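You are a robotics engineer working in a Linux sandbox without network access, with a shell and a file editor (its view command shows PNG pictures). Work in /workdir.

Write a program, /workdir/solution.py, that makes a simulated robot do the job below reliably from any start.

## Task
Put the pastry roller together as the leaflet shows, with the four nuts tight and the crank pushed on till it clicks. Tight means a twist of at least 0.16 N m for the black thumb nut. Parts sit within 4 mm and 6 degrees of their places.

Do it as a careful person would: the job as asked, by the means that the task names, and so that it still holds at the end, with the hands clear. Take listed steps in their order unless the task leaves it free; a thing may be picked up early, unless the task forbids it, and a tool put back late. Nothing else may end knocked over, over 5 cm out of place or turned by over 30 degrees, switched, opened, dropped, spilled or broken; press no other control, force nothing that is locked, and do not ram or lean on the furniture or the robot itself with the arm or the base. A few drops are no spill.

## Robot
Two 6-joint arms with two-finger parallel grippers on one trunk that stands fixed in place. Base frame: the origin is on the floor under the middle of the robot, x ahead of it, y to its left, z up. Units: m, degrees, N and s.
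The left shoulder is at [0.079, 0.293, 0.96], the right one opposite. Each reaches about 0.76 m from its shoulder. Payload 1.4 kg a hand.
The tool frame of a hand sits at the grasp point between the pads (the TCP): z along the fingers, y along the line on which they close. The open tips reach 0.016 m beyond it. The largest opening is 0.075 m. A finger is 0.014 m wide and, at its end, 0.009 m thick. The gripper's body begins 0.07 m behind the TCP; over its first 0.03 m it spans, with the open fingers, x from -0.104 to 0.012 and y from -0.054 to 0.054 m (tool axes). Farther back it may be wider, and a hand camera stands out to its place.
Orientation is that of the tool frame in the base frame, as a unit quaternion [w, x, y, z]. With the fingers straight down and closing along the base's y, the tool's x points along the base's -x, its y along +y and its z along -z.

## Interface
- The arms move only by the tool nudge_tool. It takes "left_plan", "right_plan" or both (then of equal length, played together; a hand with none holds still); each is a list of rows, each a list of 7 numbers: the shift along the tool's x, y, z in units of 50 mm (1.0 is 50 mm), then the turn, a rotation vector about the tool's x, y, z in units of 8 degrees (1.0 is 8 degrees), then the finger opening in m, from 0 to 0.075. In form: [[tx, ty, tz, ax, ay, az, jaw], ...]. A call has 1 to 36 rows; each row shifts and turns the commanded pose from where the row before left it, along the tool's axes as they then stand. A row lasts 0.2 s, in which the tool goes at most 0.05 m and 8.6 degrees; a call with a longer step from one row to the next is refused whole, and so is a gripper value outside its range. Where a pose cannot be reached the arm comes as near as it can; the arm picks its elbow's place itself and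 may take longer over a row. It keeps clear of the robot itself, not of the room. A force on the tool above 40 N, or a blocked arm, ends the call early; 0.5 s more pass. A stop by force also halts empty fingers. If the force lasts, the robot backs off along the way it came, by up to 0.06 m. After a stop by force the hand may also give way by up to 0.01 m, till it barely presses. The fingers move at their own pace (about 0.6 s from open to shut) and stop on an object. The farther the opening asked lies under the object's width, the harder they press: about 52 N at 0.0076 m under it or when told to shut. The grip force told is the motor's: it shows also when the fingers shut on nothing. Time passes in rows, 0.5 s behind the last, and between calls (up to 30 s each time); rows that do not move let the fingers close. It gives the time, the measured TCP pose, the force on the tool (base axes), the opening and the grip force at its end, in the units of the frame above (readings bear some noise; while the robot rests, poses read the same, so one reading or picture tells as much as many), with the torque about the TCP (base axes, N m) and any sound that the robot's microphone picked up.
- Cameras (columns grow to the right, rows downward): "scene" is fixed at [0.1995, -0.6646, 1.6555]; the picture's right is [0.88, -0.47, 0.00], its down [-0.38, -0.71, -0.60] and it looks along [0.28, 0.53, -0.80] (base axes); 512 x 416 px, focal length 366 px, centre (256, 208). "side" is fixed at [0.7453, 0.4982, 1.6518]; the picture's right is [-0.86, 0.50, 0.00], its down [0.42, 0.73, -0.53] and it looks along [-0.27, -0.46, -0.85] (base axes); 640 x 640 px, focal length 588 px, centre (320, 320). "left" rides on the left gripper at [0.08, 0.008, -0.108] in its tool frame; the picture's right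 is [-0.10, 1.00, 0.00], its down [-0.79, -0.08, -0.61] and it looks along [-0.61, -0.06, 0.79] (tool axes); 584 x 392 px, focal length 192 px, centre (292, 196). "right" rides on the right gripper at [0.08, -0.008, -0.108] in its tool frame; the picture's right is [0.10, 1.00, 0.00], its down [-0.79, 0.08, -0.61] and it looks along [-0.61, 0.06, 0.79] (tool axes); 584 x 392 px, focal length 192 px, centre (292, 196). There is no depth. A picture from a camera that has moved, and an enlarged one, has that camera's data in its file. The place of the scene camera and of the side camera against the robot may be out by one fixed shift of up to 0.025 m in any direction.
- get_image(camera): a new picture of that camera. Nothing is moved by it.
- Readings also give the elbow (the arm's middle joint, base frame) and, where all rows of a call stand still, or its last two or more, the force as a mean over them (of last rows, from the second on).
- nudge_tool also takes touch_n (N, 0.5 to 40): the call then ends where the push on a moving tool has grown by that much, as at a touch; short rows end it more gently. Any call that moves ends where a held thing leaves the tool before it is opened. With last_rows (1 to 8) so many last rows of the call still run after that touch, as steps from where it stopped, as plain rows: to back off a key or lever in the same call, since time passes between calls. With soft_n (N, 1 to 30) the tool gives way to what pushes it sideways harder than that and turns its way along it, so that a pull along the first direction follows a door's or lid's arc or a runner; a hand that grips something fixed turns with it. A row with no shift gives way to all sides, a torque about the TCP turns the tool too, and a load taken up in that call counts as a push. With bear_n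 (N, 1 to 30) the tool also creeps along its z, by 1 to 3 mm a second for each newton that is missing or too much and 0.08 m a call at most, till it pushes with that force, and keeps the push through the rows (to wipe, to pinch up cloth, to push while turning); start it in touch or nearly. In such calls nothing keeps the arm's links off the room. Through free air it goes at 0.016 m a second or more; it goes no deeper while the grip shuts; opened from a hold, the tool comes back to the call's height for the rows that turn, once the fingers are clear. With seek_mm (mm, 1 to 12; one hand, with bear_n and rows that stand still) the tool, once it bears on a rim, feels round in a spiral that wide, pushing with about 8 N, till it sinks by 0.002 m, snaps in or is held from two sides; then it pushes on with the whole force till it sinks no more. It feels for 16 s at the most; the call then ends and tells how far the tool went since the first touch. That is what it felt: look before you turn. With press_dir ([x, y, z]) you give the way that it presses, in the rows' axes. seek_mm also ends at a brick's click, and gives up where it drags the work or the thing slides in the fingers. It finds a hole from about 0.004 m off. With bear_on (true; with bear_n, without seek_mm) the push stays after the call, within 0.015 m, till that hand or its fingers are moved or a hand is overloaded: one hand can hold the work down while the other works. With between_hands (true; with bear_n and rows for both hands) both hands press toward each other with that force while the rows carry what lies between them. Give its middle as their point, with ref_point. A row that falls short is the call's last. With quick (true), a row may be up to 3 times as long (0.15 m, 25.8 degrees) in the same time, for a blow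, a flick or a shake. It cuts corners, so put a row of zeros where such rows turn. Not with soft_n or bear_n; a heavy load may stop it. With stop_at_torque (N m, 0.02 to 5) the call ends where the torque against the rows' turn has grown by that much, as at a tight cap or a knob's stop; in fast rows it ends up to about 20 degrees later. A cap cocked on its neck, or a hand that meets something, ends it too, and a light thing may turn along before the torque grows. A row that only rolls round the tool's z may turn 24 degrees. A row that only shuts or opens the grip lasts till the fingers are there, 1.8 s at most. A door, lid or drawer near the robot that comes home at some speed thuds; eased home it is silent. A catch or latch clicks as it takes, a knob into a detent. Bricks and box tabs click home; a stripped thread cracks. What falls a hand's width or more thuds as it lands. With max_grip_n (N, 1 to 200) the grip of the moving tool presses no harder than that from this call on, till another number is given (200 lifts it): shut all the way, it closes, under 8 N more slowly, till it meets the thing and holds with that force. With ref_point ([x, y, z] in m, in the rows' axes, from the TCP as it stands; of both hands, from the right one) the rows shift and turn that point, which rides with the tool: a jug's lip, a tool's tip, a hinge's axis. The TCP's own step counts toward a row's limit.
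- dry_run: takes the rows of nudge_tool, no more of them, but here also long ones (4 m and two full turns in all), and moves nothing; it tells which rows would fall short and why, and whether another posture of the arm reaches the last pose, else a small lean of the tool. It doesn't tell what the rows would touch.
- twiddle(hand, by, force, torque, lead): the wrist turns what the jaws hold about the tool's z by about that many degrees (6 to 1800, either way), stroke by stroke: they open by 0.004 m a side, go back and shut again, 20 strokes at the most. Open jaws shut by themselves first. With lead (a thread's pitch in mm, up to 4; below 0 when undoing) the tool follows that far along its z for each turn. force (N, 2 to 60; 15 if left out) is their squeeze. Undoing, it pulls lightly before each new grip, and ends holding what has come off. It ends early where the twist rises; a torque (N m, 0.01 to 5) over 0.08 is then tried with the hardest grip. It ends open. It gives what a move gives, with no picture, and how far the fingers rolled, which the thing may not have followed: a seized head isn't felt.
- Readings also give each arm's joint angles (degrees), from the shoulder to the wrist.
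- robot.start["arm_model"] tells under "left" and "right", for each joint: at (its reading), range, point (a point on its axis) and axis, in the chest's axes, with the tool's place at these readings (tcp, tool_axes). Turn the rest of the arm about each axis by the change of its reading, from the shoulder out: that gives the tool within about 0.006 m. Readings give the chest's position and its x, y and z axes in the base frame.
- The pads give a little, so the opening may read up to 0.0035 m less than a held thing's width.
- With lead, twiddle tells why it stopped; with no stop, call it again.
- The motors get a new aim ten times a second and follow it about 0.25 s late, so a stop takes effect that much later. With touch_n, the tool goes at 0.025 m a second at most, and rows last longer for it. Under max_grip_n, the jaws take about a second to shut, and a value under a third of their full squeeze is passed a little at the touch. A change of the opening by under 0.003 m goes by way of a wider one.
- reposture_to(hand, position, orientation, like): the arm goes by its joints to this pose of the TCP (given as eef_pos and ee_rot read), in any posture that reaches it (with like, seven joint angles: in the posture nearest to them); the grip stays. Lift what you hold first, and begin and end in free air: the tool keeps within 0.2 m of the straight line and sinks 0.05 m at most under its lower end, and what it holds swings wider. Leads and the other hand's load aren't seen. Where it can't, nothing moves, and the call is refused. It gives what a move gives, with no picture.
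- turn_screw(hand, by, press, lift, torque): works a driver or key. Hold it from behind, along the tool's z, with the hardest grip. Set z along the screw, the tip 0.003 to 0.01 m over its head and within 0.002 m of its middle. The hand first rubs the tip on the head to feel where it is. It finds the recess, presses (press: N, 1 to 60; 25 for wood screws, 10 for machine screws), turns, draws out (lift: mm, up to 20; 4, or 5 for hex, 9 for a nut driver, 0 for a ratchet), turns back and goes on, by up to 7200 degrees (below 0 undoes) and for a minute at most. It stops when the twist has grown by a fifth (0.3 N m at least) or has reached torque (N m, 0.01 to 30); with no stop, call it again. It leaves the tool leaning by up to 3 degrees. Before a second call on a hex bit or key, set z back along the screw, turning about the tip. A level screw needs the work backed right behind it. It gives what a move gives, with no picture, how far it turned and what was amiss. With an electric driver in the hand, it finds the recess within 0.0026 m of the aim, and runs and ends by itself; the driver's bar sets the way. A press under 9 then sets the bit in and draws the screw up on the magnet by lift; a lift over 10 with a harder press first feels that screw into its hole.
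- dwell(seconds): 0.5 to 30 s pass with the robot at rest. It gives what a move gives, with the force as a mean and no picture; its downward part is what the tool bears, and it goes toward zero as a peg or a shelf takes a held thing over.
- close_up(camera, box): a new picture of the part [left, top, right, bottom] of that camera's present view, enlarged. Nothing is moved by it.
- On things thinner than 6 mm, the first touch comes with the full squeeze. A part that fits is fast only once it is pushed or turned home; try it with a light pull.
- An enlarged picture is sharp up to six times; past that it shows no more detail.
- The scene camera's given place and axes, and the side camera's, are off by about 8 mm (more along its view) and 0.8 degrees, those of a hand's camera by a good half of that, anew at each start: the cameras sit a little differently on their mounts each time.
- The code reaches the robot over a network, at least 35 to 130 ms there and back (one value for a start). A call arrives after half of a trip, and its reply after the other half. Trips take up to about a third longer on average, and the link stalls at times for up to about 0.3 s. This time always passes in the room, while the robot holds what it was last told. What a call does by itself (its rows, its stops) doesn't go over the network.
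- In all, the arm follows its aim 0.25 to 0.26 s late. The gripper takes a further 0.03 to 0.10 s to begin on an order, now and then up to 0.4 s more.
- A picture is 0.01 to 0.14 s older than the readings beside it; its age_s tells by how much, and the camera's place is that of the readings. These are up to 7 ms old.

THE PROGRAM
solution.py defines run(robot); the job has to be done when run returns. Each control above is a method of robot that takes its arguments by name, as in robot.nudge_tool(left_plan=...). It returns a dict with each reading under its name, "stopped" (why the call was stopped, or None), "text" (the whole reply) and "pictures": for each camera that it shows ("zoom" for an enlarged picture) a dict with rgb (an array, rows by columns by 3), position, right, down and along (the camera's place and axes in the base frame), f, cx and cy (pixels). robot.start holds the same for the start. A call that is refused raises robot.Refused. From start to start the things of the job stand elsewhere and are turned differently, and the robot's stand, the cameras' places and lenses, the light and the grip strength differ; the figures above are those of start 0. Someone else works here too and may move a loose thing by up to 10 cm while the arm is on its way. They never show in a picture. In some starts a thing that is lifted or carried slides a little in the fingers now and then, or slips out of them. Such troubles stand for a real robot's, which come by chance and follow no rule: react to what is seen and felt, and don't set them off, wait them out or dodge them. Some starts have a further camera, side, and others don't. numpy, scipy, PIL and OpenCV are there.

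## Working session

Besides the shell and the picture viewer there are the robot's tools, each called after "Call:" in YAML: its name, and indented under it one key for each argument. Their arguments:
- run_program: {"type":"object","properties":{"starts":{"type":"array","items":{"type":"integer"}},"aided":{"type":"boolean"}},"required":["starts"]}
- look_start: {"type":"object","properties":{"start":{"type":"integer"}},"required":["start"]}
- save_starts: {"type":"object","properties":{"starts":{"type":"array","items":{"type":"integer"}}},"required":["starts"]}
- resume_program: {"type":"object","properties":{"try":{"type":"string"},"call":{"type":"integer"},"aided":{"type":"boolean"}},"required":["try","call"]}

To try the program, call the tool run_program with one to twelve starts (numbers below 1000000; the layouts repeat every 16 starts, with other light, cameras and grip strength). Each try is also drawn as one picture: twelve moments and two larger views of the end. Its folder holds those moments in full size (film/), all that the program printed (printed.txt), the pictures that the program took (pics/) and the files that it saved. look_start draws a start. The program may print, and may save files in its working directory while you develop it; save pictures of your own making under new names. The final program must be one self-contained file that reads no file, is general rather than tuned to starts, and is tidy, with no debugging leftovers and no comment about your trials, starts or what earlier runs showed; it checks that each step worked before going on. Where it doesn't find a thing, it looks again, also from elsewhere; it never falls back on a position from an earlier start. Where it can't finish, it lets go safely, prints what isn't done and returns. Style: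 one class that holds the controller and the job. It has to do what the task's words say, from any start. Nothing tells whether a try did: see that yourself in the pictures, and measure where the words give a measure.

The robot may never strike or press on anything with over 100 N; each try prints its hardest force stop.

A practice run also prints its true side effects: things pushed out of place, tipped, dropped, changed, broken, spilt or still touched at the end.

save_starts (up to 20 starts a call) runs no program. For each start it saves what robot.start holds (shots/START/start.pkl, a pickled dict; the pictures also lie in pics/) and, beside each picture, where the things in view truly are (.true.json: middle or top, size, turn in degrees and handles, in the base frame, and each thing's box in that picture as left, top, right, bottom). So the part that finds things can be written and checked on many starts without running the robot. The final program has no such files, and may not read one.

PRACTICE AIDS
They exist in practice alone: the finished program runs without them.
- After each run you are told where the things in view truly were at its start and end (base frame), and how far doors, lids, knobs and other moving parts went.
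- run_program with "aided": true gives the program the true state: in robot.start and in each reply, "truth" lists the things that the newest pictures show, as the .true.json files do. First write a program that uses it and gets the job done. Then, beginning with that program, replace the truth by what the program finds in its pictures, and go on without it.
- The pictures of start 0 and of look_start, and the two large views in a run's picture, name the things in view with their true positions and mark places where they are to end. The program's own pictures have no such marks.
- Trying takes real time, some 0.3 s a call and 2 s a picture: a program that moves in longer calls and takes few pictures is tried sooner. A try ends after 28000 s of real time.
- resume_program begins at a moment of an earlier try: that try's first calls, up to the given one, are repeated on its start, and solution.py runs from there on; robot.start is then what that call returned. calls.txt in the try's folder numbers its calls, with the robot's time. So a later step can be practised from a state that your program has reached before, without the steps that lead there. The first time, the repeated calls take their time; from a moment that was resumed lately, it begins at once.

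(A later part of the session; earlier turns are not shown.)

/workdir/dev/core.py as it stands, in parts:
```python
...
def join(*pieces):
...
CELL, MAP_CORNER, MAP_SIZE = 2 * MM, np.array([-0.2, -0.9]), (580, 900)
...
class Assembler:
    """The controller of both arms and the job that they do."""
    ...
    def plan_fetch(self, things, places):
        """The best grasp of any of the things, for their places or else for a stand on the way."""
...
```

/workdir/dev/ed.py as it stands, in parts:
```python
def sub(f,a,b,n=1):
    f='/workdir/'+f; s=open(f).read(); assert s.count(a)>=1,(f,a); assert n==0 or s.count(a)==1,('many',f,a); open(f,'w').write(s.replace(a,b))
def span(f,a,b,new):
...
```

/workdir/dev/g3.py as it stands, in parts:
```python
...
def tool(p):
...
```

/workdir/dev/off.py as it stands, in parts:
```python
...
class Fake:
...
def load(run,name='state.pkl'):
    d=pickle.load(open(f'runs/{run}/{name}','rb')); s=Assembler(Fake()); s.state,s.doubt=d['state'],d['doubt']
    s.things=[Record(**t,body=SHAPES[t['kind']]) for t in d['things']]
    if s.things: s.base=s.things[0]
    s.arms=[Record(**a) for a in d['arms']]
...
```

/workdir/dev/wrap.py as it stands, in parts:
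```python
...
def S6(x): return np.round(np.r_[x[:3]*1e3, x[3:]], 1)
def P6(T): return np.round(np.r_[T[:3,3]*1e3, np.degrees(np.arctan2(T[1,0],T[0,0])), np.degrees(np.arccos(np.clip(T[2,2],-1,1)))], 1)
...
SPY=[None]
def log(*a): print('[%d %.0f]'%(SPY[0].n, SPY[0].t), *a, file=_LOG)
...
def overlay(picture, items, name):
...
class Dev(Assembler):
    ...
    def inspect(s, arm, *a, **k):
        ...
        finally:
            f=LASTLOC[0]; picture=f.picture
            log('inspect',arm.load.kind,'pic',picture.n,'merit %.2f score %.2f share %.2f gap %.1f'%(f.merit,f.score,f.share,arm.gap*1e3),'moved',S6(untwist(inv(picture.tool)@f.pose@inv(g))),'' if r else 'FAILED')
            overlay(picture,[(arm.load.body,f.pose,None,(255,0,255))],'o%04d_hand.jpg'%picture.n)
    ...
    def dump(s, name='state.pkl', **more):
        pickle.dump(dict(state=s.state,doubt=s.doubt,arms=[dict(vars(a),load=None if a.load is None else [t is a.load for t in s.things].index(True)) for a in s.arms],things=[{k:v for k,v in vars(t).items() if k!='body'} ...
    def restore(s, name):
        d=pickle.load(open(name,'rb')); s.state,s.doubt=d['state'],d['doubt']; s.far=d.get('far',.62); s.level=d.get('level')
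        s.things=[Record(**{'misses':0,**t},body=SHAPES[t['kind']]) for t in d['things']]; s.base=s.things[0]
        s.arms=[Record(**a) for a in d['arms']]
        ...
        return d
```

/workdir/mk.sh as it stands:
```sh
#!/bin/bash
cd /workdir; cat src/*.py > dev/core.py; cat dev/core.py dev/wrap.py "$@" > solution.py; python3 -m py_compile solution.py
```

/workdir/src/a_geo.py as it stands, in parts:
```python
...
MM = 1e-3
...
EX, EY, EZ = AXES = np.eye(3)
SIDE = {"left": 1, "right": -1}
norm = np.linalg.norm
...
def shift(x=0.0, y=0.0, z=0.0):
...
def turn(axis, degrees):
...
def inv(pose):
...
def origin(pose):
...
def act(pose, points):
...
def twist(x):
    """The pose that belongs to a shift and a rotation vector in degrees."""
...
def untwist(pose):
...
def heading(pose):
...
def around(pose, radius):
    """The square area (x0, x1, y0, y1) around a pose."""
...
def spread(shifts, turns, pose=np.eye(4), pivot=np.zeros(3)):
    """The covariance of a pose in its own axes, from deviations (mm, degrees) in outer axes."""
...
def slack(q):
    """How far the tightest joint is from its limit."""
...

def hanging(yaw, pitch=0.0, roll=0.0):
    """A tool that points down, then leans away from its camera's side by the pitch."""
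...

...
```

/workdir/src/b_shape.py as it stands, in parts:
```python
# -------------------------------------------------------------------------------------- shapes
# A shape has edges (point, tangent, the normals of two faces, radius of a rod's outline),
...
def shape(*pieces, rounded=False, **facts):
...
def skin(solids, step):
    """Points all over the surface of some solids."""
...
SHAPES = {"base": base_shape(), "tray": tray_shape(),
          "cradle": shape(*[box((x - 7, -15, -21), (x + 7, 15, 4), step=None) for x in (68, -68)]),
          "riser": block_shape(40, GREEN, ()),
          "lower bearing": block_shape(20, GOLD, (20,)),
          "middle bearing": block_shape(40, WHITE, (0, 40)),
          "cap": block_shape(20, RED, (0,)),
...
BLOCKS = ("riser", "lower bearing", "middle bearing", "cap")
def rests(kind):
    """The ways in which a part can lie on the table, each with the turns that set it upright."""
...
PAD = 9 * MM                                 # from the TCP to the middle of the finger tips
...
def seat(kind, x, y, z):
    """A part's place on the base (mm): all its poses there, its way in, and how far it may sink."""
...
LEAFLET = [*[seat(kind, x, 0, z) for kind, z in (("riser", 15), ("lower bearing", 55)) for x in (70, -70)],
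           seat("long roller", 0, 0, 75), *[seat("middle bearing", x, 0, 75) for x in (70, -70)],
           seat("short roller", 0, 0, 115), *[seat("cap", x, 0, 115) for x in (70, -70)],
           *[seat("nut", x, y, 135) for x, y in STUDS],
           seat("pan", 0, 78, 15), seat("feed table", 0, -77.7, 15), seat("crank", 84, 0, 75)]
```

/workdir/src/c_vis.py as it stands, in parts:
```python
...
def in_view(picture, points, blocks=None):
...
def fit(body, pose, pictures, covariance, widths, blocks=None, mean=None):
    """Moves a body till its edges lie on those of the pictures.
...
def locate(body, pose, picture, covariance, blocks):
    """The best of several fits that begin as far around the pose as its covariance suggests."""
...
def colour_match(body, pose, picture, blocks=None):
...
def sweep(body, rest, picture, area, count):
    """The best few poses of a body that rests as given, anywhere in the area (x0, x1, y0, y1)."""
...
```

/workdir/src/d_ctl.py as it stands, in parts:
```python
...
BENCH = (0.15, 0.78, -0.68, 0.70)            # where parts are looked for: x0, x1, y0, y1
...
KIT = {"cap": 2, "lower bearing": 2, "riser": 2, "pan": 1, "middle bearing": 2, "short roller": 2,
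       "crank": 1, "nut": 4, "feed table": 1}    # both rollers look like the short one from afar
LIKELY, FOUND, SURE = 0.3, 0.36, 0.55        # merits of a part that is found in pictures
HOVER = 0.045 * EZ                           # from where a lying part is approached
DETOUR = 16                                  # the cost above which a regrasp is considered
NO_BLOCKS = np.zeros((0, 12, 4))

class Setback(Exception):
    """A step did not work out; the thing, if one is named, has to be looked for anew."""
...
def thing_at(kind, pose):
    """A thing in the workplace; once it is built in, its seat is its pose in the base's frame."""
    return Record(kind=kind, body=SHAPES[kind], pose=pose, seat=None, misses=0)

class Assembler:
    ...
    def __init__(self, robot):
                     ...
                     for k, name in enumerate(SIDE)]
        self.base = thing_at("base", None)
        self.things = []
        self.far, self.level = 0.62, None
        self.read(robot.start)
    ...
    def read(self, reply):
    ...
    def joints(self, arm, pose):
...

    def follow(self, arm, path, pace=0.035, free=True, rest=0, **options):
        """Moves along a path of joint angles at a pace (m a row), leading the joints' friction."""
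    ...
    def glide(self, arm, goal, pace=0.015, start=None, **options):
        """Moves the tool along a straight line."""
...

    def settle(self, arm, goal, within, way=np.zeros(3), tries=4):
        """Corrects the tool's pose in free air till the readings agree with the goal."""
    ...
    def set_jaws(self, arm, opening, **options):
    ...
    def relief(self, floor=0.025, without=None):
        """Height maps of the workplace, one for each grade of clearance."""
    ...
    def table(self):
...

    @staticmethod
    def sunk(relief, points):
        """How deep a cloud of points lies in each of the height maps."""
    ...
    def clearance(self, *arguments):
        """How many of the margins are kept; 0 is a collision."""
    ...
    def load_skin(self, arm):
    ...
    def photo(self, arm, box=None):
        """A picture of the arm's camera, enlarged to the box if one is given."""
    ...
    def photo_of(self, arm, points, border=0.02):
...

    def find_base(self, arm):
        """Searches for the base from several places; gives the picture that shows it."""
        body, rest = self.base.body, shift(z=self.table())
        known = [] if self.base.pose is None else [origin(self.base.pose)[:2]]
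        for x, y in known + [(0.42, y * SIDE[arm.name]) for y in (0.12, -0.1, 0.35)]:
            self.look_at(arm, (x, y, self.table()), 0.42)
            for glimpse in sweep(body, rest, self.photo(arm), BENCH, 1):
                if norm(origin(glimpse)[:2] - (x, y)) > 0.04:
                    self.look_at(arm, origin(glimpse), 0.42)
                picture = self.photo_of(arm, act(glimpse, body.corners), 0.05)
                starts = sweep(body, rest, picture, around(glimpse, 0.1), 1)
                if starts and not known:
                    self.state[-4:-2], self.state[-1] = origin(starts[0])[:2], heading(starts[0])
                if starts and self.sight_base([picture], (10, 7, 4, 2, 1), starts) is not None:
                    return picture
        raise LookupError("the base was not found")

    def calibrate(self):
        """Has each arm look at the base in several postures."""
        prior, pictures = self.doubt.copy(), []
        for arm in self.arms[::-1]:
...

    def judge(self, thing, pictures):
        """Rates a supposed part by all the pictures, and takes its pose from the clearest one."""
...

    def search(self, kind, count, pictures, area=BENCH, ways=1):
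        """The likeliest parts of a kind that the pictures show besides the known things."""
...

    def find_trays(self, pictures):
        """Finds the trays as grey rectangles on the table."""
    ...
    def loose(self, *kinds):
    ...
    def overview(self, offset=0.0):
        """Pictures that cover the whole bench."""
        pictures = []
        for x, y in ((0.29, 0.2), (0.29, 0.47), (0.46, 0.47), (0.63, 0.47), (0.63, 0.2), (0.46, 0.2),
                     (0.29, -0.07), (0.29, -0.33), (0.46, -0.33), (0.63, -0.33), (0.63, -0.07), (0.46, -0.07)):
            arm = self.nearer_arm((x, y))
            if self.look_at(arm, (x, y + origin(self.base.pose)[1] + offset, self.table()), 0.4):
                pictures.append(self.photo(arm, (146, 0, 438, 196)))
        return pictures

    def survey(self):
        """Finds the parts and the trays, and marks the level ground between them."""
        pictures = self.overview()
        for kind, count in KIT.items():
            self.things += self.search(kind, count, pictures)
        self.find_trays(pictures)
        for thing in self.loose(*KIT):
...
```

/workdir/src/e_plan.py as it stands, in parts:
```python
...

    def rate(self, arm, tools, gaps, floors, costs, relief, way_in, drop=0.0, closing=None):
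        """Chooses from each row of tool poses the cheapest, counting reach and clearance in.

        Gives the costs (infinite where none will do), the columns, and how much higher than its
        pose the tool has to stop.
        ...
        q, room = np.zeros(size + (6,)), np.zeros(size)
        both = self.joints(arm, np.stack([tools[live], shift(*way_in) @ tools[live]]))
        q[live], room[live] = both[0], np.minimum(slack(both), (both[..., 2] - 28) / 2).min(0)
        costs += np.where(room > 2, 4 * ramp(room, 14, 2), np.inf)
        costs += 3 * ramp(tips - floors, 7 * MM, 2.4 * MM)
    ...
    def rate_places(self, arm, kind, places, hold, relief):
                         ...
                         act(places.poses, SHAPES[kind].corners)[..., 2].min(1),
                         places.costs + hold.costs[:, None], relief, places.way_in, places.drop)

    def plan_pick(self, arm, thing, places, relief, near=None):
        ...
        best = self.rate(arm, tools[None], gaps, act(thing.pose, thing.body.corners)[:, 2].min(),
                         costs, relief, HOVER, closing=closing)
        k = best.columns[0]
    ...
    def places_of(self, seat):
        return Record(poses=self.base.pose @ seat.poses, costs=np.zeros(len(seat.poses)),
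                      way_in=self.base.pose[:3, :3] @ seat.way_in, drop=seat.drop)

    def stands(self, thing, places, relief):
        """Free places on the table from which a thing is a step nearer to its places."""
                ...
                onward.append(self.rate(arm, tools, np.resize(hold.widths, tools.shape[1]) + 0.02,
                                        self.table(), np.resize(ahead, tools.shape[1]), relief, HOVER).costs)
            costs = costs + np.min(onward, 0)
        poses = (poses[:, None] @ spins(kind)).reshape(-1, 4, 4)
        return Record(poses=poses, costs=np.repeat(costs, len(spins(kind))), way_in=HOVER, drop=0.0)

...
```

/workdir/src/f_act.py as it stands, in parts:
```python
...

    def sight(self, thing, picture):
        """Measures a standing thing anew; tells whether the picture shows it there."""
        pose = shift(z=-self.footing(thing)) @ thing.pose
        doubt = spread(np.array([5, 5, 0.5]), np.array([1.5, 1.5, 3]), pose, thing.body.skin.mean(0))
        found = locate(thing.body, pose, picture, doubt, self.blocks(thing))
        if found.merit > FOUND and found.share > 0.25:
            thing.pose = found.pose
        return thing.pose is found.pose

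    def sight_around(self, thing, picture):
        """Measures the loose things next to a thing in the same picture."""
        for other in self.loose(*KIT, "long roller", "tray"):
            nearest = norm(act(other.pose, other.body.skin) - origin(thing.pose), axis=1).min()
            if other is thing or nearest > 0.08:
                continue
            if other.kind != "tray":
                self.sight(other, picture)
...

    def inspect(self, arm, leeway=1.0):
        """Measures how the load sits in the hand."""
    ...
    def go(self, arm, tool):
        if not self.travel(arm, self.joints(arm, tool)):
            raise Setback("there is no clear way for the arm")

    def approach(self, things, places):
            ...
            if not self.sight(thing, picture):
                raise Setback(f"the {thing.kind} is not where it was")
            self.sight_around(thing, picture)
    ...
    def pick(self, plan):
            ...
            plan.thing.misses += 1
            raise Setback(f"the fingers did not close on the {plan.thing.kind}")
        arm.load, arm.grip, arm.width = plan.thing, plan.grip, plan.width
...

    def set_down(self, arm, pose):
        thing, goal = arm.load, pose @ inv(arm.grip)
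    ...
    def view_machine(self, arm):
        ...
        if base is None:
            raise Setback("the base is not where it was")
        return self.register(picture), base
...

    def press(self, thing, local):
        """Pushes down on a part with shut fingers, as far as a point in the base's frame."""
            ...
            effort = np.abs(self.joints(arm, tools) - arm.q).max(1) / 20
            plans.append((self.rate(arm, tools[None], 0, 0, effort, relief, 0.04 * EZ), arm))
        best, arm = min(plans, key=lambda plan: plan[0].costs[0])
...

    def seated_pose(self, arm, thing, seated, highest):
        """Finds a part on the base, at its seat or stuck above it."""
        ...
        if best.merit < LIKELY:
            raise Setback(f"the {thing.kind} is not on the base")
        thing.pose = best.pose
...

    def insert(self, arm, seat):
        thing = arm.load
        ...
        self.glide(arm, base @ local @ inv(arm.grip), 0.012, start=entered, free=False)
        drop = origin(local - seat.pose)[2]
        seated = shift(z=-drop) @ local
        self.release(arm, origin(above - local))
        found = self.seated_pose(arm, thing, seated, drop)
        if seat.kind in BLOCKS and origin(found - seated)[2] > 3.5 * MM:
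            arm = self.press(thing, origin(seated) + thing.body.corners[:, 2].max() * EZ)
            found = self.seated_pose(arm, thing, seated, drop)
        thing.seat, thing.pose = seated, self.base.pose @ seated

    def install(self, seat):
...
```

```bash
cd /workdir && export OMP_NUM_THREADS=1 && cp -r src src_bak1 && cat > /tmp/e.py <<'EOF'
import sys; sys.path.insert(0,'/workdir/dev')
from ed import *
A,B,C,D,E,F=['src/'+x for x in ('a_geo.py','b_shape.py','c_vis.py','d_ctl.py','e_plan.py','f_act.py')]
sub(A,'''def hanging(''','''def leeway(q):
    """The slack of the joints; an arm that is almost stretched out has little."""
    return np.minimum(slack(q), (q[..., 2] - 28) / 2)


def hanging(''')
# moves instead of way_in
sub(E,'def rate(self, arm, tools, gaps, floors, costs, relief, way_in, drop=0.0, closing=None):','def rate(self, arm, tools, gaps, floors, costs, relief, moves=LIFT, drop=0.0, closing=None):')
sub(E,'''        Gives the costs (infinite''','''        The moves have to be within reach as well.  Gives the costs (infinite''')
sub(E,'''        both = self.joints(arm, np.stack([tools[live], shift(*way_in) @ tools[live]]))
        q[live], room[live] = both[0], np.minimum(slack(both), (both[..., 2] - 28) / 2).min(0)
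''','''        moved = self.joints(arm, moves[:, None] @ tools[live])
        q[live], room[live] = moved[0], leeway(moved).min(0)
''')
sub(E,'places.way_in, places.drop)','places.moves, places.drop)')
sub(E,'costs, relief, HOVER, closing=closing)','costs, relief, closing=closing)')
sub(E,'tools.shape[1]), relief, HOVER).costs)','tools.shape[1]), relief).costs)')
sub(E,'way_in=HOVER, drop=0.0)','moves=LIFT, drop=0.0)')
span(E,'''        return Record(poses=self.base.pose @ seat.poses''','''    def stands''','''        moves = shift(*np.outer(seat.way_in, [0, 1]))
        if seat.kind == "nut":
            moves = np.r_[moves, seat.pose @ turn(Z, [40, -40]) @ inv(seat.pose)]
        return Record(poses=self.base.pose @ seat.poses, costs=np.zeros(len(seat.poses)),
                      moves=self.base.pose @ moves @ inv(self.base.pose), drop=seat.drop)

''')
sub(F,'effort, relief, 0.04 * EZ), arm))','effort, relief), arm))')
sub(D,'''DETOUR = 16 ''','''LIFT = shift(*np.outer(HOVER, [0, 1]))
DETOUR = 16 ''')
sub(D,'''seat=None, misses=0)''','''seat=None, misses=0, astray=False,
                  missing=False)''')
# search with more freedom
span(D,'''    def judge(''','''    @staticmethod
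    def overlaps''','''    def judge(self, thing, pictures, doubt):
        """Rates a supposed part by all the pictures, and takes its pose from the clearest one."""
        total, weights, clearest, start = 0.0, 0.0, 0.0, thing.pose
        for picture in pictures:
            if in_view(picture, act(start, thing.body.corners)).mean() < 0.45:
                continue
            blocks = self.blocks(thing)
            found = fit(thing.body, start, [picture], spread(*doubt, start), (4, 2.5, 1.5, 0.8), blocks)
            merit = found.score * (0.5 + 0.5 * colour_match(thing.body, found.pose, picture, blocks))
            total, weights = total + merit * found.share ** 2, weights + found.share ** 2
            clearness = merit * found.share * picture.f / norm(origin(picture.pose - start)) ** 0.5
            if clearness > clearest:
                thing.pose, clearest = found.pose, clearness
        thing.merit = total / (weights + 0.25)
        return thing

''')
span(D,'''    def search(''','''    def find_trays''','''    def search(self, kind, count, pictures, area=BENCH, astray=False):
        """The likeliest parts of a kind that the pictures show besides the known things.

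        Parts that have gone astray may lie on any side, and aslant on top of something.
        """
        body, tried, chosen = SHAPES[kind], [], []
        doubt = np.array([(7, 7, 7), (6, 6, 6)] if astray else [(7, 7, 2.5), (1, 1, 5)])
        for rest, _ in rests(kind)[:None if astray else 1]:
            for picture in pictures:
                for start in sweep(body, shift(z=self.table() + 2 * MM) @ rest, picture, area, count + 1):
                    found = fit(body, start, [picture], spread(*doubt, start), (4, 2.5, 1.5, 0.8))
                    thing = thing_at(kind, found.pose)
                    if found.score < 0.42 or self.overlaps(thing, self.things + [
                            t for t in chosen if t.merit > SURE and not astray]):
                        continue
                    tried.append(self.judge(thing, pictures, doubt))
                    chosen = []
                    for thing in sorted(tried, key=lambda t: -t.merit):
                        if thing.merit > LIKELY and not self.overlaps(thing, chosen):
                            chosen.append(thing)
                if sum(thing.merit > SURE for thing in chosen) >= count:
                    break
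        return chosen[:count]

''')
span(D,'''        pictures = self.overview()
        for kind''','''        self.find_trays(pictures)''','''        pictures = []
        for offset in (0, 0.09, -0.09):
            pictures = self.overview(offset) + pictures
            for kind, count in KIT.items():
                if len(self.loose(kind)) < count:
                    self.things += self.search(kind, count - len(self.loose(kind)), pictures)
            if len(self.loose(*KIT)) == sum(KIT.values()):
                break
        else:
            raise Setback("some of the parts were not found")
''')
s=open('/workdir/'+D).read()
s+='''

    def refind(self, thing):
        """Looks for a part that was moved or dropped: around its last place, then everywhere."""
        self.things = [t for t in self.things if t is not thing]
        spot, pictures = np.r_[origin(thing.pose)[:2], self.table()], []
        arm = self.nearer_arm(spot)
        for _ in range(3):
            if self.look_at(arm, spot, 0.36, [picture.q for picture in pictures]):
                pictures.append(self.photo_of(arm, spot[None], 0.14))
        found = self.search(thing.kind, 1, pictures, around(thing.pose, 0.2), astray=True)
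        for offset in (0, 0.09):
            if not found or found[0].merit < FOUND + 0.1:
                pictures += self.overview(offset)
                found = self.search(thing.kind, 1, pictures, astray=True)
        self.things.append(thing)
        if not found:
            return
        pose = found[0].pose
        thing.pose = fit(thing.body, pose, pictures, spread(8, 6), (4, 2.5, 1.5), self.blocks(found[0], thing)).pose
        thing.missing, thing.astray = False, True
'''
open('/workdir/'+D,'w').write(s)
span(F,'''    def sight(self''','''    def sight_around''','''    def sight(self, thing, picture):
        """Measures a loose thing anew; tells whether the picture shows it there."""
        pose, middle, blocks = thing.pose, thing.body.skin.mean(0), self.blocks(thing)
        if thing.astray:
            found = locate(thing.body, pose, picture, spread(5, 5, pose, middle), blocks)
        else:
            pose = shift(z=-self.footing(thing)) @ pose
            found = locate(thing.body, pose, picture, spread(
                np.array([5, 5, 0.5]), np.array([1.5, 1.5, 3]), pose, middle), blocks)
        if found.merit > FOUND and found.share > 0.25:
            thing.pose = found.pose
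        if found.share > 0.6:
            thing.missing = thing.pose is not found.pose
        return thing.pose is found.pose

''')
span(F,'''    def inspect(''','''    def go(''','''    def holding(self, arm):
        return arm.load is not None and arm.gap > arm.width - min(4 * MM, arm.width / 2)

    def inspect(self, arm, slide=1.0):
        """Measures how the load sits in the hand."""
        load = arm.load
        load.pose = self.pose(arm) @ arm.grip
        picture = self.photo_of(arm, act(load.pose, load.body.corners), 0.012)
        for slide in (slide, 2.5) if self.holding(arm) else ():
            doubt = spread(np.array([4 * slide, 0.8, 4 * slide]), np.array([1.5, 6 * slide, 1.5]),
                           arm.grip, act(inv(arm.grip), [PAD * EZ])[0])
            found = locate(load.body, load.pose, picture, doubt, NO_BLOCKS)
            if found.merit > (FOUND if slide > 2 else SURE):
                arm.grip, load.pose = inv(picture.tool) @ found.pose, found.pose
                return
        raise Setback(f"the {load.kind} does not sit in the hand as it should")

''')
sub(F,'raise Setback("there is no clear way for the arm")','raise Setback("the arm did not get to where it had to go")')
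sub(F,'raise Setback(f"the {thing.kind} is not where it was")','raise Setback(f"the {thing.kind} is not where it was", thing)')
sub(F,'''raise Setback(f"the fingers did not close on the {plan.thing.kind}")''','''raise Setback(f"the fingers did not close on the {plan.thing.kind}", plan.thing)''')
sub(F,'raise Setback("the base is not where it was")','raise Setback("the base is not where it was", self.base)')
sub(F,'''raise Setback(f"the {thing.kind} is not on the base")''','''raise Setback(f"the {thing.kind} is not on the base", thing)''')
span(F,'''    def set_down(''','''    # ----------------------------------------''','''    def set_down(self, arm, places):
        """Puts the load on a free spot, from where it is best taken to the places."""
        thing = arm.load
        thing.pose = self.pose(arm) @ arm.grip
        pose = self.plan_place(arm, self.stands(thing, places, self.relief(floor=-1)))
        if pose is None:
            raise Setback(f"there is no room to put the {thing.kind} down")
        self.go(arm, shift(*HOVER) @ pose @ inv(arm.grip))
        self.glide(arm, pose @ inv(arm.grip), 0.012, free=False)
        self.release(arm, HOVER)
        thing.pose, thing.astray = pose, False
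        if not self.sight(thing, self.photo_of(arm, act(pose, thing.body.corners), 0.03)):
            thing.missing = True

    def fetch(self, seat):
        """Takes a part for the seat, by way of a stand if need be; gives the arm that holds it."""
        things = self.loose(seat.kind)
        for _ in range(4):
            things = [thing for thing in things if not thing.missing] or things
            if things[0].missing:
                self.refind(things[0])
            plan = self.approach(things, self.places_of(seat))
            self.pick(plan)
            arm, things = plan.arm, [plan.thing]
            if self.plan_place(arm, self.places_of(seat)) is not None:
                return arm
            self.set_down(arm, self.places_of(seat))
        raise Setback(f"the {seat.kind} cannot be brought to its place")

''')
span(F,'''        found = self.seated_pose(arm, thing, seated, drop)
        if seat.kind in BLOCKS''',None,'''        found = self.seated_pose(arm, thing, seated, drop)
        if seat.kind in BLOCKS and origin(found - seated)[2] > 3.5 * MM:
            arm = self.press(thing, origin(seated) + thing.body.corners[:, 2].max() * EZ)
            found = self.seated_pose(arm, thing, seated, drop)
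        thing.seat, thing.pose = seated, self.base.pose @ seated
''')
open('/workdir/src/g_nut.py','w').write('''
    # ------------------------------------------------------------------------------------ nuts

    def stroke(self, arm, nut, pose, grips):
        """The longest clockwise turn of a nut about a pose in the base's frame that the arm can
        make with one of the grips; gives the nut's poses along it, and the grip."""
        poses = pose @ turn(Z, np.arange(360, -360, -STROKE_STEP))
        q = self.joints(arm, self.base.pose @ poses @ inv(grips)[:, None])
        free = leeway(q) > 2
        free[free] = self.clearance(arm, self.relief(without=nut), q[free], NUT_GAP) > 0
        lengths = np.zeros(free.shape, int)
        for k in range(len(poses)):
            lengths[:, k] = np.minimum(STROKE // STROKE_STEP, lengths[:, k - 1] + 1) * free[:, k]
        worth = lengths * grips[:, 2, 2, None] ** 4
        row, end = np.unravel_index(worth.argmax(), worth.shape)
        return poses[end + 1 - lengths[row, end]:end + 1], grips[row]

    def start_nut(self, arm, seat):
        """Turns the nut on its stud with a slight wobble, till a light pull shows that the thread
        has caught."""
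        nut, up = arm.load, shift(*seat.way_in)
        for wobble in np.array([2, 3, 3, 4, 4]) * MM:
            poses, _ = self.stroke(arm, nut, shift(z=0.008) @ seat.pose, arm.grip[None])
            if len(poses) * STROKE_STEP < 45:
                break
            poses = shift(z=-0.008) @ poses
            self.go(arm, self.base.pose @ shift(z=0.008) @ up @ poses[0] @ inv(arm.grip))
            base = self.align(arm, up @ poses[0], 1 * MM, EZ)
            phase = np.linspace(0, np.pi, len(poses))
            radius = wobble * np.sin(phase)
            circles = shift(radius * np.cos(6 * phase), radius * np.sin(6 * phase), 2 * MM)
            tools = base @ circles @ poses @ inv(arm.grip)
            self.glide(arm, tools[0], 0.005, free=False)
            self.follow(arm, self.joints(arm, tools), len(poses) * 0.24 * MM, free=False)
            pulled = base @ up @ poses[-1] @ inv(arm.grip)
            self.glide(arm, pulled, 0.005, start=tools[-1], free=False, rest=1)
            if self.holding(arm) and origin(pulled - self.pose(arm))[2] > 3.5 * MM:
                self.glide(arm, shift(z=-0.009) @ pulled, 0.005, start=pulled, free=False)
                self.release(arm, 0.03 * EZ)
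                nut.seat = seat.pose
                return nut
        raise Setback("the nut does not catch the thread")

    def turn_nut(self, arm, tools):
        """Plays a stroke; gives how far it got, and whether the nut is tight."""
        path = self.joints(arm, tools)
        if self.follow(arm, path, free=False, stop_at_torque=0.25):
            return len(path), False
        first = norm(path - arm.q, axis=1).argmin()
        for k in range(first, min(first + 15, len(path) - 1)):
            self.follow(arm, path[k:k + 2], free=False, rest=2)
            if self.reply[arm.name + "_torque"][Z] > TIGHT:
                return k + 2, True
        return min(first + 16, len(path)), False

    def tighten(self, nut):
        """Runs a nut down its stud, stroke by stroke, till it takes a firm twist."""
        pitches = np.array([0, 10, -10, 20, -20, 30, -30])
        grips = inv(shift(z=12.5 * MM) @ hanging(0, pitches) @ shift(z=-PAD))
        poses, grip, arm = max(((*self.stroke(arm, nut, nut.seat, grips), arm) for arm in self.arms),
                               key=lambda plan: len(plan[0]) - norm(plan[2].q - self.joints(
                                   plan[2], self.base.pose @ nut.seat @ inv(plan[1]))[:5] @ np.eye(6)[:5]) / 20)
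        if len(poses) * STROKE_STEP < 30:
            raise Setback("the nut cannot be turned from here")
        tools = poses @ inv(grip)
        self.set_jaws(arm, NUT_GAP)
        self.go(arm, self.base.pose @ shift(z=0.04) @ tools[0])
        height = np.clip(origin(self.seated_pose(arm, nut, nut.seat, 0.008) - nut.seat)[2], 0, 0.009)
        _, base = self.view_machine(arm)
        self.glide(arm, base @ shift(z=height) @ tools[0], 0.012)
        tight, turned = False, 0
        while not tight and turned < 11 * 360:
            stroke = base @ shift(z=max(0, height - turned * THREAD / 360)) @ tools
            self.settle(arm, stroke[0], 2.5 * MM, tries=2)
            self.set_jaws(arm, 0)
            count, tight = self.turn_nut(arm, stroke) if arm.gap > 0.024 else (0, False)
            self.set_jaws(arm, NUT_GAP)
            if not count:
                break
            turned += count * STROKE_STEP
            if not tight:
                self.follow(arm, np.r_[[arm.q], self.joints(arm, stroke[count - 1::-1])], rest=1)
        self.glide(arm, shift(z=0.04) @ self.pose(arm))
        height = origin(self.seated_pose(arm, nut, nut.seat, 0.008) - nut.seat)[2]
        if not tight or height > 4 * MM:
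            raise Setback("the nut is not tight")
''')
sub(D,'''NO_BLOCKS =''','''STROKE, STROKE_STEP = 210, 3                 # the longest turn of a nut in one grip, and its steps
THREAD, NUT_GAP = 1.25 * MM, 44 * MM
TIGHT = 0.36                                 # N m as read; well over the 0.16 N m that are asked for
NO_BLOCKS =''')
open('/workdir/src/i_job.py','w').write('''
    # --------------------------------------------------------------------------------- the job

    def back_off(self, arm):
        """Lifts the hand straight up till it is clear of everything."""
        for _ in range(5):
            if self.clearance(arm, self.relief(), arm.q, arm.gap, self.load_skin(arm)) > 1:
                break
            self.glide(arm, shift(z=0.03) @ self.pose(arm))

    def recover(self, setback, seat):
        """Gets back to empty hands and a true picture of the workplace."""
        if setback.thing is not None:
            setback.thing.missing, setback.thing.seat = True, None
        for arm in self.arms:
            if arm.load is not None and not self.holding(arm):
                arm.load.pose, arm.load.missing = self.pose(arm) @ arm.grip, True
                arm.load = None
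            self.back_off(arm)
        if self.base.missing:
            self.find_base_anew()
        for arm in self.arms:
            if arm.load is not None:
                self.set_down(arm, self.places_of(seat))
        for thing in self.loose(*KIT, "long roller"):
            if thing.missing:
                self.refind(thing)

    def install(self, seat):
        if seat.kind == "nut":
            started = [t for t in self.things if t.seat is seat.pose]
            self.tighten(started[0] if started else self.start_nut(self.fetch(seat), seat))
        elif seat.kind == "crank":
            self.fit_crank(seat)
        else:
            self.insert(self.fetch(seat), seat)

    def persist(self, seat):
        """Installs a part, and begins anew after each setback."""
        setback = None
        for _ in range(6):
            try:
                if setback:
                    self.recover(setback, seat)
                return self.install(seat)
            except Setback as error:
                setback = error
        raise setback
''')
EOF
python3 /tmp/e.py; grep -n "way_in" src/*.py | cut -c1-150
```

```text
src/b_shape.py:314:    poses, drop, way_in = spins(kind), 0, (STUD_TOP + (18 if "roller" in kind else 8) - z) * EZ
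src/b_shape.py:318:        poses, way_in = turn(Z, [0, 180]), 20 * EZ
src/b_shape.py:320:        poses, way_in = turn(X, np.arange(-180, 1, 7.5)), 28 * EX
src/b_shape.py:322:    return Record(kind=kind, pose=pose, poses=pose @ poses, way_in=way_in * MM, drop=drop * MM)
src/e_plan.py:87:        moves = shift(*np.outer(seat.way_in, [0, 1]))
src/f_act.py:159:        above = shift(*seat.way_in - origin(local - seat.pose)) @ local
src/f_act.py:202:            base = self.align(arm, above, (1 if seat.kind in BLOCKS else 1.7) * MM, seat.way_in)
src/g_nut.py:21:        nut, up = arm.load, shift(*seat.way_in)
```

```bash
cd /workdir && grep -h SEATED runs/023_start*/log.txt | cut -c1-150; grep -h "inspect" runs/023_start*/log.txt | awk '{for(i=1;i<NF;i++) if($i=="merit") print $4, $(i+1)}' | sort | awk '{a[$1]=a[$1]" "$2} END{for(k in a) print k, a[k]}'
```

```text
[147 237] SEATED middle bearing [ 0.4 -0.7 11.1 -0.3  0.4  0.1] drop 5 merits [0.37 0.69]
[154 247] SEATED middle bearing [ 0.4 -1.1  8.1 -1.1 -1.6  0.2] drop 5 merits [0.56 0.68]
[190 302] SEATED short roller [-1.8 -1.7  3.7  0.   4.6  2.1] drop -0 merits [0.34]
[208 325] SEATED cap [ 0.1  0.4 13.   0.2 -0.  -0. ] drop 13 merits [0.54 0.8  0.81]
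[216 337] SEATED cap [-0.  -0.1 13.4  0.8  6.2  0.1] drop 13 merits [0.26 0.64 0.65]
[81 146] SEATED riser [ 0.6  0.9 11.5 -2.1  0.4 -0.1] drop 29 merits [0.5  0.58 0.64 0.61 0.51 0.34]
[89 159] SEATED riser [-0.6  0.1  0.6 -0.6 -0.4 -0.1] drop 29 merits [0.72 0.71 0.55 0.49 0.5  0.48]
[128 222] SEATED riser [ 0.5 -0.1  0.8 -0.3  0.2  0.6] drop 29 merits [0.78 0.76 0.66 0.56 0.45 0.34]
[148 252] SEATED lower bearing [-0.8  0.1  0.2 -0.6  0.5 -0.7] drop 11 merits [0.7  0.67 0.6 ]
[180 309] SEATED lower bearing [ 0.6  0.4  0.1 -0.8 -0.1  0.2] drop 12 merits [0.84 0.82 0.64]
[198 340] SEATED long roller [-2.8  0.5  1.1 -0.  -1.   0. ] drop -0 merits [0.62]
[218 374] SEATED middle bearing [-0.   1.1  2.3 -0.2  0.   0.3] drop 0 merits [0.69]
[247 432] SEATED short roller [ 0.2 -1.6  1.2  0.  -1.   0.4] drop -0 merits [0.69]
[275 468] SEATED cap [-0.2 -0.2 -0.8 -0.4  0.   0. ] drop 14 merits [0.76 0.59 0.54]
[293 492] SEATED cap [ 0.4  0.1 -1.6  0.2 -0.2 -0.2] drop 11 merits [0.72 0.54 0.27]
cap  0.67 0.68 0.74 0.76 0.77 0.77 0.79 0.80 0.80 0.81 0.81
nut  0.68 0.69 0.69 0.70 0.72
lower  0.62 0.74 0.79 0.80 0.80 0.82 0.83
short  0.58 0.61 0.62 0.63 0.65 0.65
middle  0.63 0.63 0.64 0.64 0.75 0.76 0.80 0.80
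long  0.53 0.55 0.56 0.58 0.59 0.59
riser  0.60 0.61 0.61 0.61 0.63 0.71 0.79 0.80 0.83
```

```bash
cd /workdir && export OMP_NUM_THREADS=1 && cat > /tmp/e.py <<'EOF'
import sys; sys.path.insert(0,'/workdir/dev')
from ed import *
A,B,C,D,E,F,G,I=['src/'+x for x in ('a_geo.py','b_shape.py','c_vis.py','d_ctl.py','e_plan.py','f_act.py','g_nut.py','i_job.py')]
span(G,'''        poses, grip, arm = max(''','''        if len(poses) * STROKE_STEP < 30''','''        plans = [(*self.stroke(arm, nut, nut.seat, grips), arm) for arm in self.arms]
        poses, grip, arm = max(plans, key=lambda plan: len(plan[0]) - 50 * norm(
            origin(self.pose(plan[2]) - nut.pose)))
''')
span(D,'''    def find_base(''','''    def calibrate(self)''','''    def find_base(self, arm):
        """Searches for the base from several places; gives the picture that shows it."""
        body, rest = self.base.body, shift(z=self.table())
        known = [] if self.base.pose is None else [origin(self.base.pose)[:2]]
        for x, y in known + [(0.42, y * SIDE[arm.name]) for y in (0.12, -0.1, 0.35)]:
            self.look_at(arm, (x, y, self.table()), 0.42)
            for glimpse in sweep(body, rest, self.photo(arm), BENCH, 1):
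                if norm(origin(glimpse)[:2] - (x, y)) > 0.04:
                    self.look_at(arm, origin(glimpse), 0.42)
                picture = self.photo_of(arm, act(glimpse, body.corners), 0.05)
                starts = sweep(body, rest, picture, around(glimpse, 0.1), 1)
                if starts and self.base.missing:
                    self.state[-4:-2], self.state[-1] = origin(starts[0])[:2], heading(starts[0])
                    self.doubt[-4:, -4:] += np.diag([0.05, 0.05, 0, 20]) ** 2
                if starts and self.sight_base([picture], (10, 7, 4, 2, 1), starts) is not None:
                    self.base.missing = False
                    return picture
        raise Setback("the base was not found", self.base)

''')
sub(D,'''        self.base = thing_at("base", None)
''','''        self.base = thing_at("base", None)
        self.base.missing = True
''')
sub(I,'self.find_base_anew()','self.find_base(self.nearer_arm(origin(self.base.pose)))')
span(F,'''    def seated_pose(''','''    def insert(''','''    def seating(self, arm, thing, seat, least=LIKELY):
        """Finds a part on the base, at its seat or stuck above it; gives its offset from there."""
        picture, base = self.view_machine(arm)
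        pose, fits = base @ seat.pose, []
        for height in np.arange(0, seat.rise + 3 * MM, 6 * MM):
            fits.append(locate(thing.body, shift(z=height) @ pose, picture, spread(1.5, 1.5),
                               self.blocks(thing)))
        best = max(fits, key=lambda found: found.merit + 0.12 * (found is fits[0]))
        if best.merit < least:
            raise Setback(f"the {thing.kind} is not on the base", thing)
        thing.seat, thing.pose, thing.missing = seat.pose, self.base.pose @ seat.pose, False
        return untwist(inv(pose) @ best.pose)

''')
span(F,'''        drop = origin(local - seat.pose)[2]
''',None,'''        self.release(arm, origin(above - local))
        thing.seat = seat.pose
        for _ in range(2):
            if self.seating(arm, thing, seat)[Z] < 3.5 * MM or seat.kind not in BLOCKS:
                break
            arm = self.press(thing, origin(seat.pose) + thing.body.corners[:, 2].max() * EZ)
''')
sub(B,'''drop=drop * MM)''','''drop=drop * MM,
                  rise=(8 if kind == "nut" else drop) * MM)''')
sub(G,'origin(self.seated_pose(arm, nut, nut.seat, 0.008) - nut.seat)[2]','self.seating(arm, nut, seat)[Z]',0)
sub(G,'def tighten(self, nut):','def tighten(self, nut, seat):')
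sub(I,'self.fetch(seat), seat))','self.fetch(seat), seat), seat)')
span(I,'''        for thing in self.loose(*KIT, "long roller"):''','''    def persist''','''        for thing in self.loose(*KIT, "long roller"):
            if thing.missing and not self.landed(thing, seat):
                self.refind(thing)

    def landed(self, thing, seat):
        """Tells whether a part that was lost over its seat has come down on it."""
        place = origin(self.base.pose @ seat.pose)
        arm = self.nearer_arm(place)
        if thing.kind != seat.kind or norm((origin(thing.pose) - place)[:2]) > 0.03:
            return False
        try:
            self.look_at(arm, place, 0.28)
            self.seating(arm, thing, seat, SURE)
        except Setback:
            return False
        return True

    def install(self, seat):
        thing = next((t for t in self.things if t.seat is seat.pose), None)
        if seat.kind == "nut":
            self.tighten(thing or self.start_nut(self.fetch(seat), seat), seat)
        elif seat.kind == "crank":
            self.fit_crank(seat)
        elif thing is None:
            self.insert(self.fetch(seat), seat)

''')
W='dev/wrap.py'
span(W,'''    def seated_pose(''','''    def press(''','''    def seating(s, arm, thing, seat, *a):
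        del LASTLOCS[:]
        try: r=super().seating(arm,thing,seat,*a); log('SEATED',thing.kind,S6(r),'merits',np.array([f.merit for f in LASTLOCS])); return r
        finally:
            if LASTLOCS: f=max(LASTLOCS,key=lambda f:f.merit); p=f.picture; overlay(p,[(thing.body,f.pose,s.blocks(thing),(255,0,255))],'o%04d_seat.jpg'%p.n)
    def recover(s, e, seat):
        log('SETBACK',e); print('[%d]'%SPY[0].n,e); s.dump('back%d.pkl'%SPY[0].n); super().recover(e,seat)
    def refind(s, thing):
        p=thing.pose; super().refind(thing); log('REFIND',thing.kind,P6(p),'->',P6(thing.pose),'missing' if thing.missing else '')
    def search(s, kind, count, pictures, *a, **k):
        r=super().search(kind,count,pictures,*a,**k); log('search',kind,len(pictures),*['%s %.2f'%(P6(t.pose),t.merit) for t in r]); return r
    def turn_nut(s, arm, tools):
        r=super().turn_nut(arm,tools); log('  stroke',len(tools),r,'T',s.reply[arm.name+'_torque'],'F',s.reply[arm.name+'_contact_force'],'gap %.1f'%(arm.gap*1e3)); return r
    def install(s, seat):
        k=[x is seat for x in LEAFLET].index(True); log('STEP',k,seat.kind); super().install(seat); s.dump('s%d.pkl'%(k+1)); log('DUMP',k+1)
''')
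sub(W,'''            f=LASTLOC[0]; picture=f.picture
            log('inspect',''','''            f=LASTLOC[0]; picture=f.picture
            log('inspect' if s.holding(arm) else 'EMPTY',''')
sub(W,'''things=[{k:v for k,v in vars(t).items() if k!='body'} for t in s.things],shots=s.shots,small=s.small,''','''things=[{k:v for k,v in vars(t).items() if k!='body'} for t in s.things],shots=s.shots,''')
sub(W,'''s.things=[Record(**{'misses':0,**t},body=SHAPES[t['kind']]) for t in d['things']]; s.base=s.things[0]''','''s.things=[Record(**{'misses':0,'astray':False,'missing':False,**t},body=SHAPES[t['kind']]) for t in d['things']]; s.base=s.things[0]
        for t in s.things:
            if t.seat is not None: t.seat=min([x for x in LEAFLET if x.kind==t.kind],key=lambda x:norm(origin(x.pose-t.seat))).pose''')
span(W,'''    def follow(s''','''    def settle(s''','')
sub('dev/off.py','''s.things=[Record(**t,body=SHAPES[t['kind']]) for t in d['things']]
    if s.things''','''s.things=[Record(**{'misses':0,'astray':False,'missing':False,**t},body=SHAPES[t['kind']]) for t in d['things']]
    for t in s.things:
        if t.seat is not None: t.seat=min([x for x in LEAFLET if x.kind==t.kind],key=lambda x:norm(origin(x.pose-t.seat))).pose
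    if s.things''')
EOF
python3 /tmp/e.py; cat > dev/r5.py <<'EOF'
def run(robot):
    a=Dev(robot); t0=time.process_time()
    try:
        a.calibrate(); a.survey()
        for t in a.things: log('thing',t.kind,P6(t.pose),'%.2f'%getattr(t,'merit',0),'%.2f'%getattr(t,'stub',0))
        a.dump('s0.pkl'); log('DUMP',0)
        for st in LEAFLET[:-1]: a.persist(st)
        st=LEAFLET[-1]; arm=a.fetch(st); above,local=a.hover_over(arm,st); base=a.align(arm,above,1*MM,EX); a.dump('crank.pkl',above=above,local=local); log('DUMP crank')
    except Exception: print(traceback.format_exc()[-500:]); a.dump()
    import resource; print('cpu %.0f mem %.0f'%(time.process_time()-t0,resource.getrusage(0).ru_maxrss/1e3))
EOF
./mk.sh dev/r5.py; cat dev/p1.py | head -40
```

```text
from off import *
def simulate(s,name,verbose=True):
    out=[]; t00=time.time()
    for st in LEAFLET:
        places=s.places_of(st); t0=time.time(); txt=st.kind[:4]+':'
        things=[t for t in s.things if t.kind==st.kind and not t.placed]
        for k in range(4):
            p=s.plan_fetch(things,places)
            if not np.isfinite(p.cost): txt+=' NOPLAN'+str([list(map(int,P6(t.pose)[[0,1,3]])) for t in things]); things[0].placed=True; things[0].pose=places.poses[0]; break
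            a=p.arm; a.load,a.grip,a.width=p.thing,p.grip,p.width; things=[p.thing]
            T=p.thing.pose@p.offset
            txt+=' %s%.0f/s%.0f/t%.0f'%(a.name[0].upper(),p.cost,p.skew,np.degrees(np.arccos(-T[2,2])))
            G=s.plan_place(a,places)
            if G is not None:
                d=G[2,3]-places.poses[0][2,3]; p.thing.pose=shift(z=-d)@G; p.thing.placed=True; a.load=None; txt+=' d%.0f/t%.0f'%(d*1e3,np.degrees(np.arccos(-(G@inv(a.grip))[2,2]))); break
            S=s.stands(p.thing,places,s.relief(floor=-1)); G=s.plan_place(a,S); a.load=None
            if G is None: txt+=' NOSTAND'; break
            p.thing.pose=G
        out.append(txt)
    print(name,'%.0fs'%(time.time()-t00),'base',P6(s.base.pose)[[0,1,3]],' | '.join(out),flush=True)
if __name__=='__main__':
  for run in sys.argv[1:]: simulate(surveyed(run),run[4:])
```

```bash
cd /workdir && export OMP_NUM_THREADS=1 && ls runs/*/things.pkl | tr '\n' ' '; cat > dev/p1.py <<'EOF'
from off import *
def surveyed(run):
    d=pickle.load(open(f'runs/{run}/state.pkl','rb')); s=Assembler(Fake()); s.state,s.doubt=d['state'],d['doubt']
    s.things=[thing_at(t['kind'],t['pose']) for t in pickle.load(open(f'runs/{run}/things.pkl','rb'))]; s.base=s.things[0]
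    for t in sorted([t for t in s.things if t.kind=='short roller'],key=lambda t:t.pose[0,3])[:1]: t.kind='long roller'; t.body=SHAPES[t.kind]
    level=np.zeros(MAP_SIZE,np.uint8); corners=np.concatenate([act(t.pose,t.body.corners) for t in s.things])[:,1::-1]
    s.level=cv2.fillConvexPoly(level,cv2.convexHull(np.round((corners-MAP_CORNER[::-1])/CELL).astype(np.int32)),1)>0
    return s
def simulate(s,name,first=0):
    out=[]; t00=time.time()
    for k,st in enumerate(LEAFLET):
        places=s.places_of(st); txt=st.kind[:4]+':'; things=s.loose(st.kind)
        if not things: out.append(txt+'NONE'); continue
        thing=things[0]
        for _ in range(4*(k>=first)):
            p=s.plan_fetch(things,places)
            if not np.isfinite(p.cost): txt+=' NOPLAN'+str([list(map(int,P6(t.pose)[[0,1,3]])) for t in things]); break
            a=p.arm; a.load,a.grip,a.width=p.thing,p.grip,p.width; things=[p.thing]; thing=p.thing
            txt+=' %s%.0f/s%.0f/t%.0f/w%.0f'%(a.name[0].upper(),p.cost,p.skew,np.degrees(np.arccos(-p.tool[2,2])),p.width*1e3)
            G=s.plan_place(a,places)
            if G is not None:
                txt+=' t%.0f'%(np.degrees(np.arccos(-(G@inv(a.grip))[2,2])))
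                if st.kind=='nut':
                    txt+=' %d'%(3*len(s.stroke(a,thing,shift(z=.008)@st.pose,a.grip[None])[0])); a.load=None
                    grips=inv(shift(z=12.5*MM)@hanging(0,np.array([0,10,-10,20,-20,30,-30]))@shift(z=-PAD))
                    for b in s.arms: ps,g=s.stroke(b,thing,st.pose,grips); txt+=' %s%d@%.0f'%(b.name[0],3*len(ps),np.degrees(np.arccos(-g[2,2])))
                a.load=None; break
            S=s.stands(p.thing,places,s.relief(floor=-1)); G=s.plan_place(a,S); a.load=None
            if G is None: txt+=' NOSTAND'; break
            p.thing.pose=G
        thing.seat=st.pose; thing.pose=s.base.pose@st.pose
        if k>=first: out.append(txt)
    print(name,'%.0fs'%(time.time()-t00),'base',P6(s.base.pose)[[0,1,3]],' | '.join(out),flush=True)
if __name__=='__main__':
  for run in sys.argv[2:]: simulate(surveyed(run),run[4:],int(sys.argv[1]))
EOF
R=$(ls runs/*/things.pkl | cut -d/ -f2); python3 dev/p1.py 10 $(echo $R | cut -d' ' -f1-8) > /tmp/a.txt 2>&1 & R=$(ls runs/*/things.pkl | cut -d/ -f2); python3 dev/p1.py 10 $(echo $R | cut -d' ' -f9-) > /tmp/b.txt 2>&1; wait; echo; cat /tmp/a.txt /tmp/b.txt
```

```text
runs/009_start17/things.pkl runs/009_start18/things.pkl runs/009_start19/things.pkl runs/009_start20/things.pkl runs/009_start21/things.pkl runs/009_start22/things.pkl runs/009_start23/things.pkl runs/009_start25/things.pkl runs/009_start28/things.pkl runs/009_start29/things.pkl runs/009_start30/things.pkl runs/009_start31/things.pkl 
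start17 5s base [439.3 -50.8 -90.3] nut: R3/s0/t7/w28 t8 210 l27@30 r210@0 | nut: R11/s0/t38/w28 t38 201 l108@30 r210@0 | nut: L6/s0/t16/w28 t15 144 l162@20 r126@20 | nut: L4/s0/t8/w28 t8 210 l210@10 r210@10 | pan: L24/s30/t39/w3 t38 | feed: R3/s0/t20/w54 t23 | cran: R7/s0/t9/w22 t8
start18 4s base [ 425.4 -125.   -76.2] nut: R3/s0/t0/w28 t0 210 l0@0 r210@0 | nut: R8/s0/t30/w28 t30 210 l0@0 r210@0 | nut: R8/s0/t23/w28 t23 210 l129@20 r210@0 | nut: L7/s0/t15/w28 t15 168 l192@10 r210@0 | pan: R4/s0/t8/w3 t7 | feed: R5/s0/t21/w54 t23 | cran: R16/s0/t22/w22 t23
start19 5s base [ 346.6 -159.6  -93.1] nut: R2/s0/t0/w28 t0 210 l0@0 r210@0 | nut: R6/s0/t22/w28 t23 210 l3@30 r210@0 | nut: L8/s0/t16/w28 t15 111 l159@20 r210@0 | nut: L13/s0/t30/w28 t30 186 l210@10 r210@0 | pan: R3/s0/t2/w3 t0 | feed: R3/s0/t21/w54 t23 | cran: R8/s0/t8/w22 t8
start20 13s base [ 410.4 -116.8  -92. ] nut: R10/s0/t38/w28 t38 198 l0@0 r210@0 | nut: L5/s0/t0/w28 R2/s0/t0/w28 t0 210 l48@30 r210@0 | nut: L10/s0/t30/w28 t30 150 l135@20 r210@10 | nut: L19/s0/t37/w28 t38 174 l210@10 r210@0 | pan: R4/s0/t16/w3 t15 | feed: NOPLAN[[615, -51, 103]] | cran: NOPLAN[[505, -463, -90]]
start21 4s base [ 438.  -158.5  -91. ] nut: R2/s0/t0/w28 t0 210 l0@0 r210@0 | nut: R2/s0/t1/w28 t0 210 l0@0 r210@0 | nut: L15/s0/t38/w28 t38 114 l93@30 r210@10 | nut: L13/s0/t23/w28 t23 123 l117@20 r210@0 | pan: R15/s8/t18/w3 t15 | feed: R14/s0/t30/w3 t30 | cran: NOPLAN[[513, -501, -86]]
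start22 11s base [ 434.1 -111.4  -85.9] nut: R6/s0/t1/w28 t0 210 l0@0 r210@0 | nut: L7/s0/t0/w28 R2/s0/t0/w28 t0 210 l0@0 r210@0 | nut: L12/s0/t29/w28 t30 138 l108@20 r210@10 | nut: L15/s0/t37/w28 t38 171 l210@10 r210@0 | pan: R13/s30/t31/w3 t30 | feed: R4/s0/t23/w54 t23 | cran: NOPLAN[[544, -464, -89]]
start23 4s base [ 333.3 -150.5  -83.9] nut: R2/s0/t1/w28 t0 210 l0@0 r210@0 | nut: R2/s0/t0/w28 t0 210 l24@30 r210@0 | nut: L5/s0/t15/w28 t15 168 l186@10 r210@0 | nut: L5/s0/t8/w28 t8 210 l210@10 r210@0 | pan: R3/s0/t2/w3 t0 | feed: R3/s0/t22/w54 t23 | cran: R2/s0/t2/w22 t0
start25 14s base [ 360.8 -251.5   93.1] nut: R2/s0/t1/w28 t0 210 l105@30 r210@0 | nut: R2/s0/t1/w28 t0 210 l54@30 r210@0 | nut: L6/s0/t0/w28 R2/s0/t0/w28 t0 210 l0@0 r210@0 | nut: NOPLAN[[197, -201, -1]] | pan: R3/s0/t2/w3 t0 | feed: R3/s0/t23/w54 t23 | cran: R5/s0/t9/w22 t8
start28 7s base [311.7 -61.4  81. ] nut: L2/s0/t0/w28 t0 210 l210@0 r210@0 | nut: L2/s0/t1/w28 t0 210 l210@0 r210@0 | nut: L5/s0/t16/w28 t15 210 l210@10 r210@0 | nut: L7/s0/t0/w28 R2/s0/t0/w28 t0 210 l147@20 r210@0 | pan: NOPLAN[[394, -296, 90]] | feed: R3/s0/t21/w54 t23 | cran: R3/s0/t8/w22 t8
start29 11s base [ 418.3 -181.6   27.9] nut: R4/s0/t1/w28 t0 210 l0@0 r210@0 | nut: L7/s0/t1/w28 R3/s0/t8/w28 t8 210 l0@0 r210@0 | nut: L11/s0/t36/w28 t38 105 l81@30 r210@0 | nut: L6/s0/t1/w28 R2/s0/t0/w28 t0 210 l0@0 r210@0 | pan: R3/s0/t2/w3 t0 | feed: R3/s0/t21/w54 t23 | cran: R10/s0/t16/w22 t15
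start30 3s base [ 358.9 -206.6  -87.6] nut: R2/s0/t0/w28 t0 210 l0@0 r210@0 | nut: R2/s0/t1/w28 t0 210 l0@0 r210@0 | nut: L15/s0/t30/w28 t30 108 l114@30 r210@0 | nut: L12/s0/t22/w28 t23 129 l126@20 r210@0 | pan: R3/s0/t3/w3 t0 | feed: R16/s0/t24/w3 t23 | cran: R5/s0/t7/w22 t8
start31 7s base [ 394.5 -237.7  175.3] nut: R2/s0/t0/w28 t0 210 l0@0 r210@0 | nut: R2/s0/t0/w28 t0 210 l72@30 r210@0 | nut: R3/s0/t0/w28 t0 210 l0@0 r210@0 | nut: L6/s0/t0/w28 R2/s0/t0/w28 t0 210 l0@0 r210@0 | pan: R11/s0/t31/w3 t30 | feed: R3/s0/t23/w54 t23 | cran: NOPLAN[[499, -555, -90]]
```

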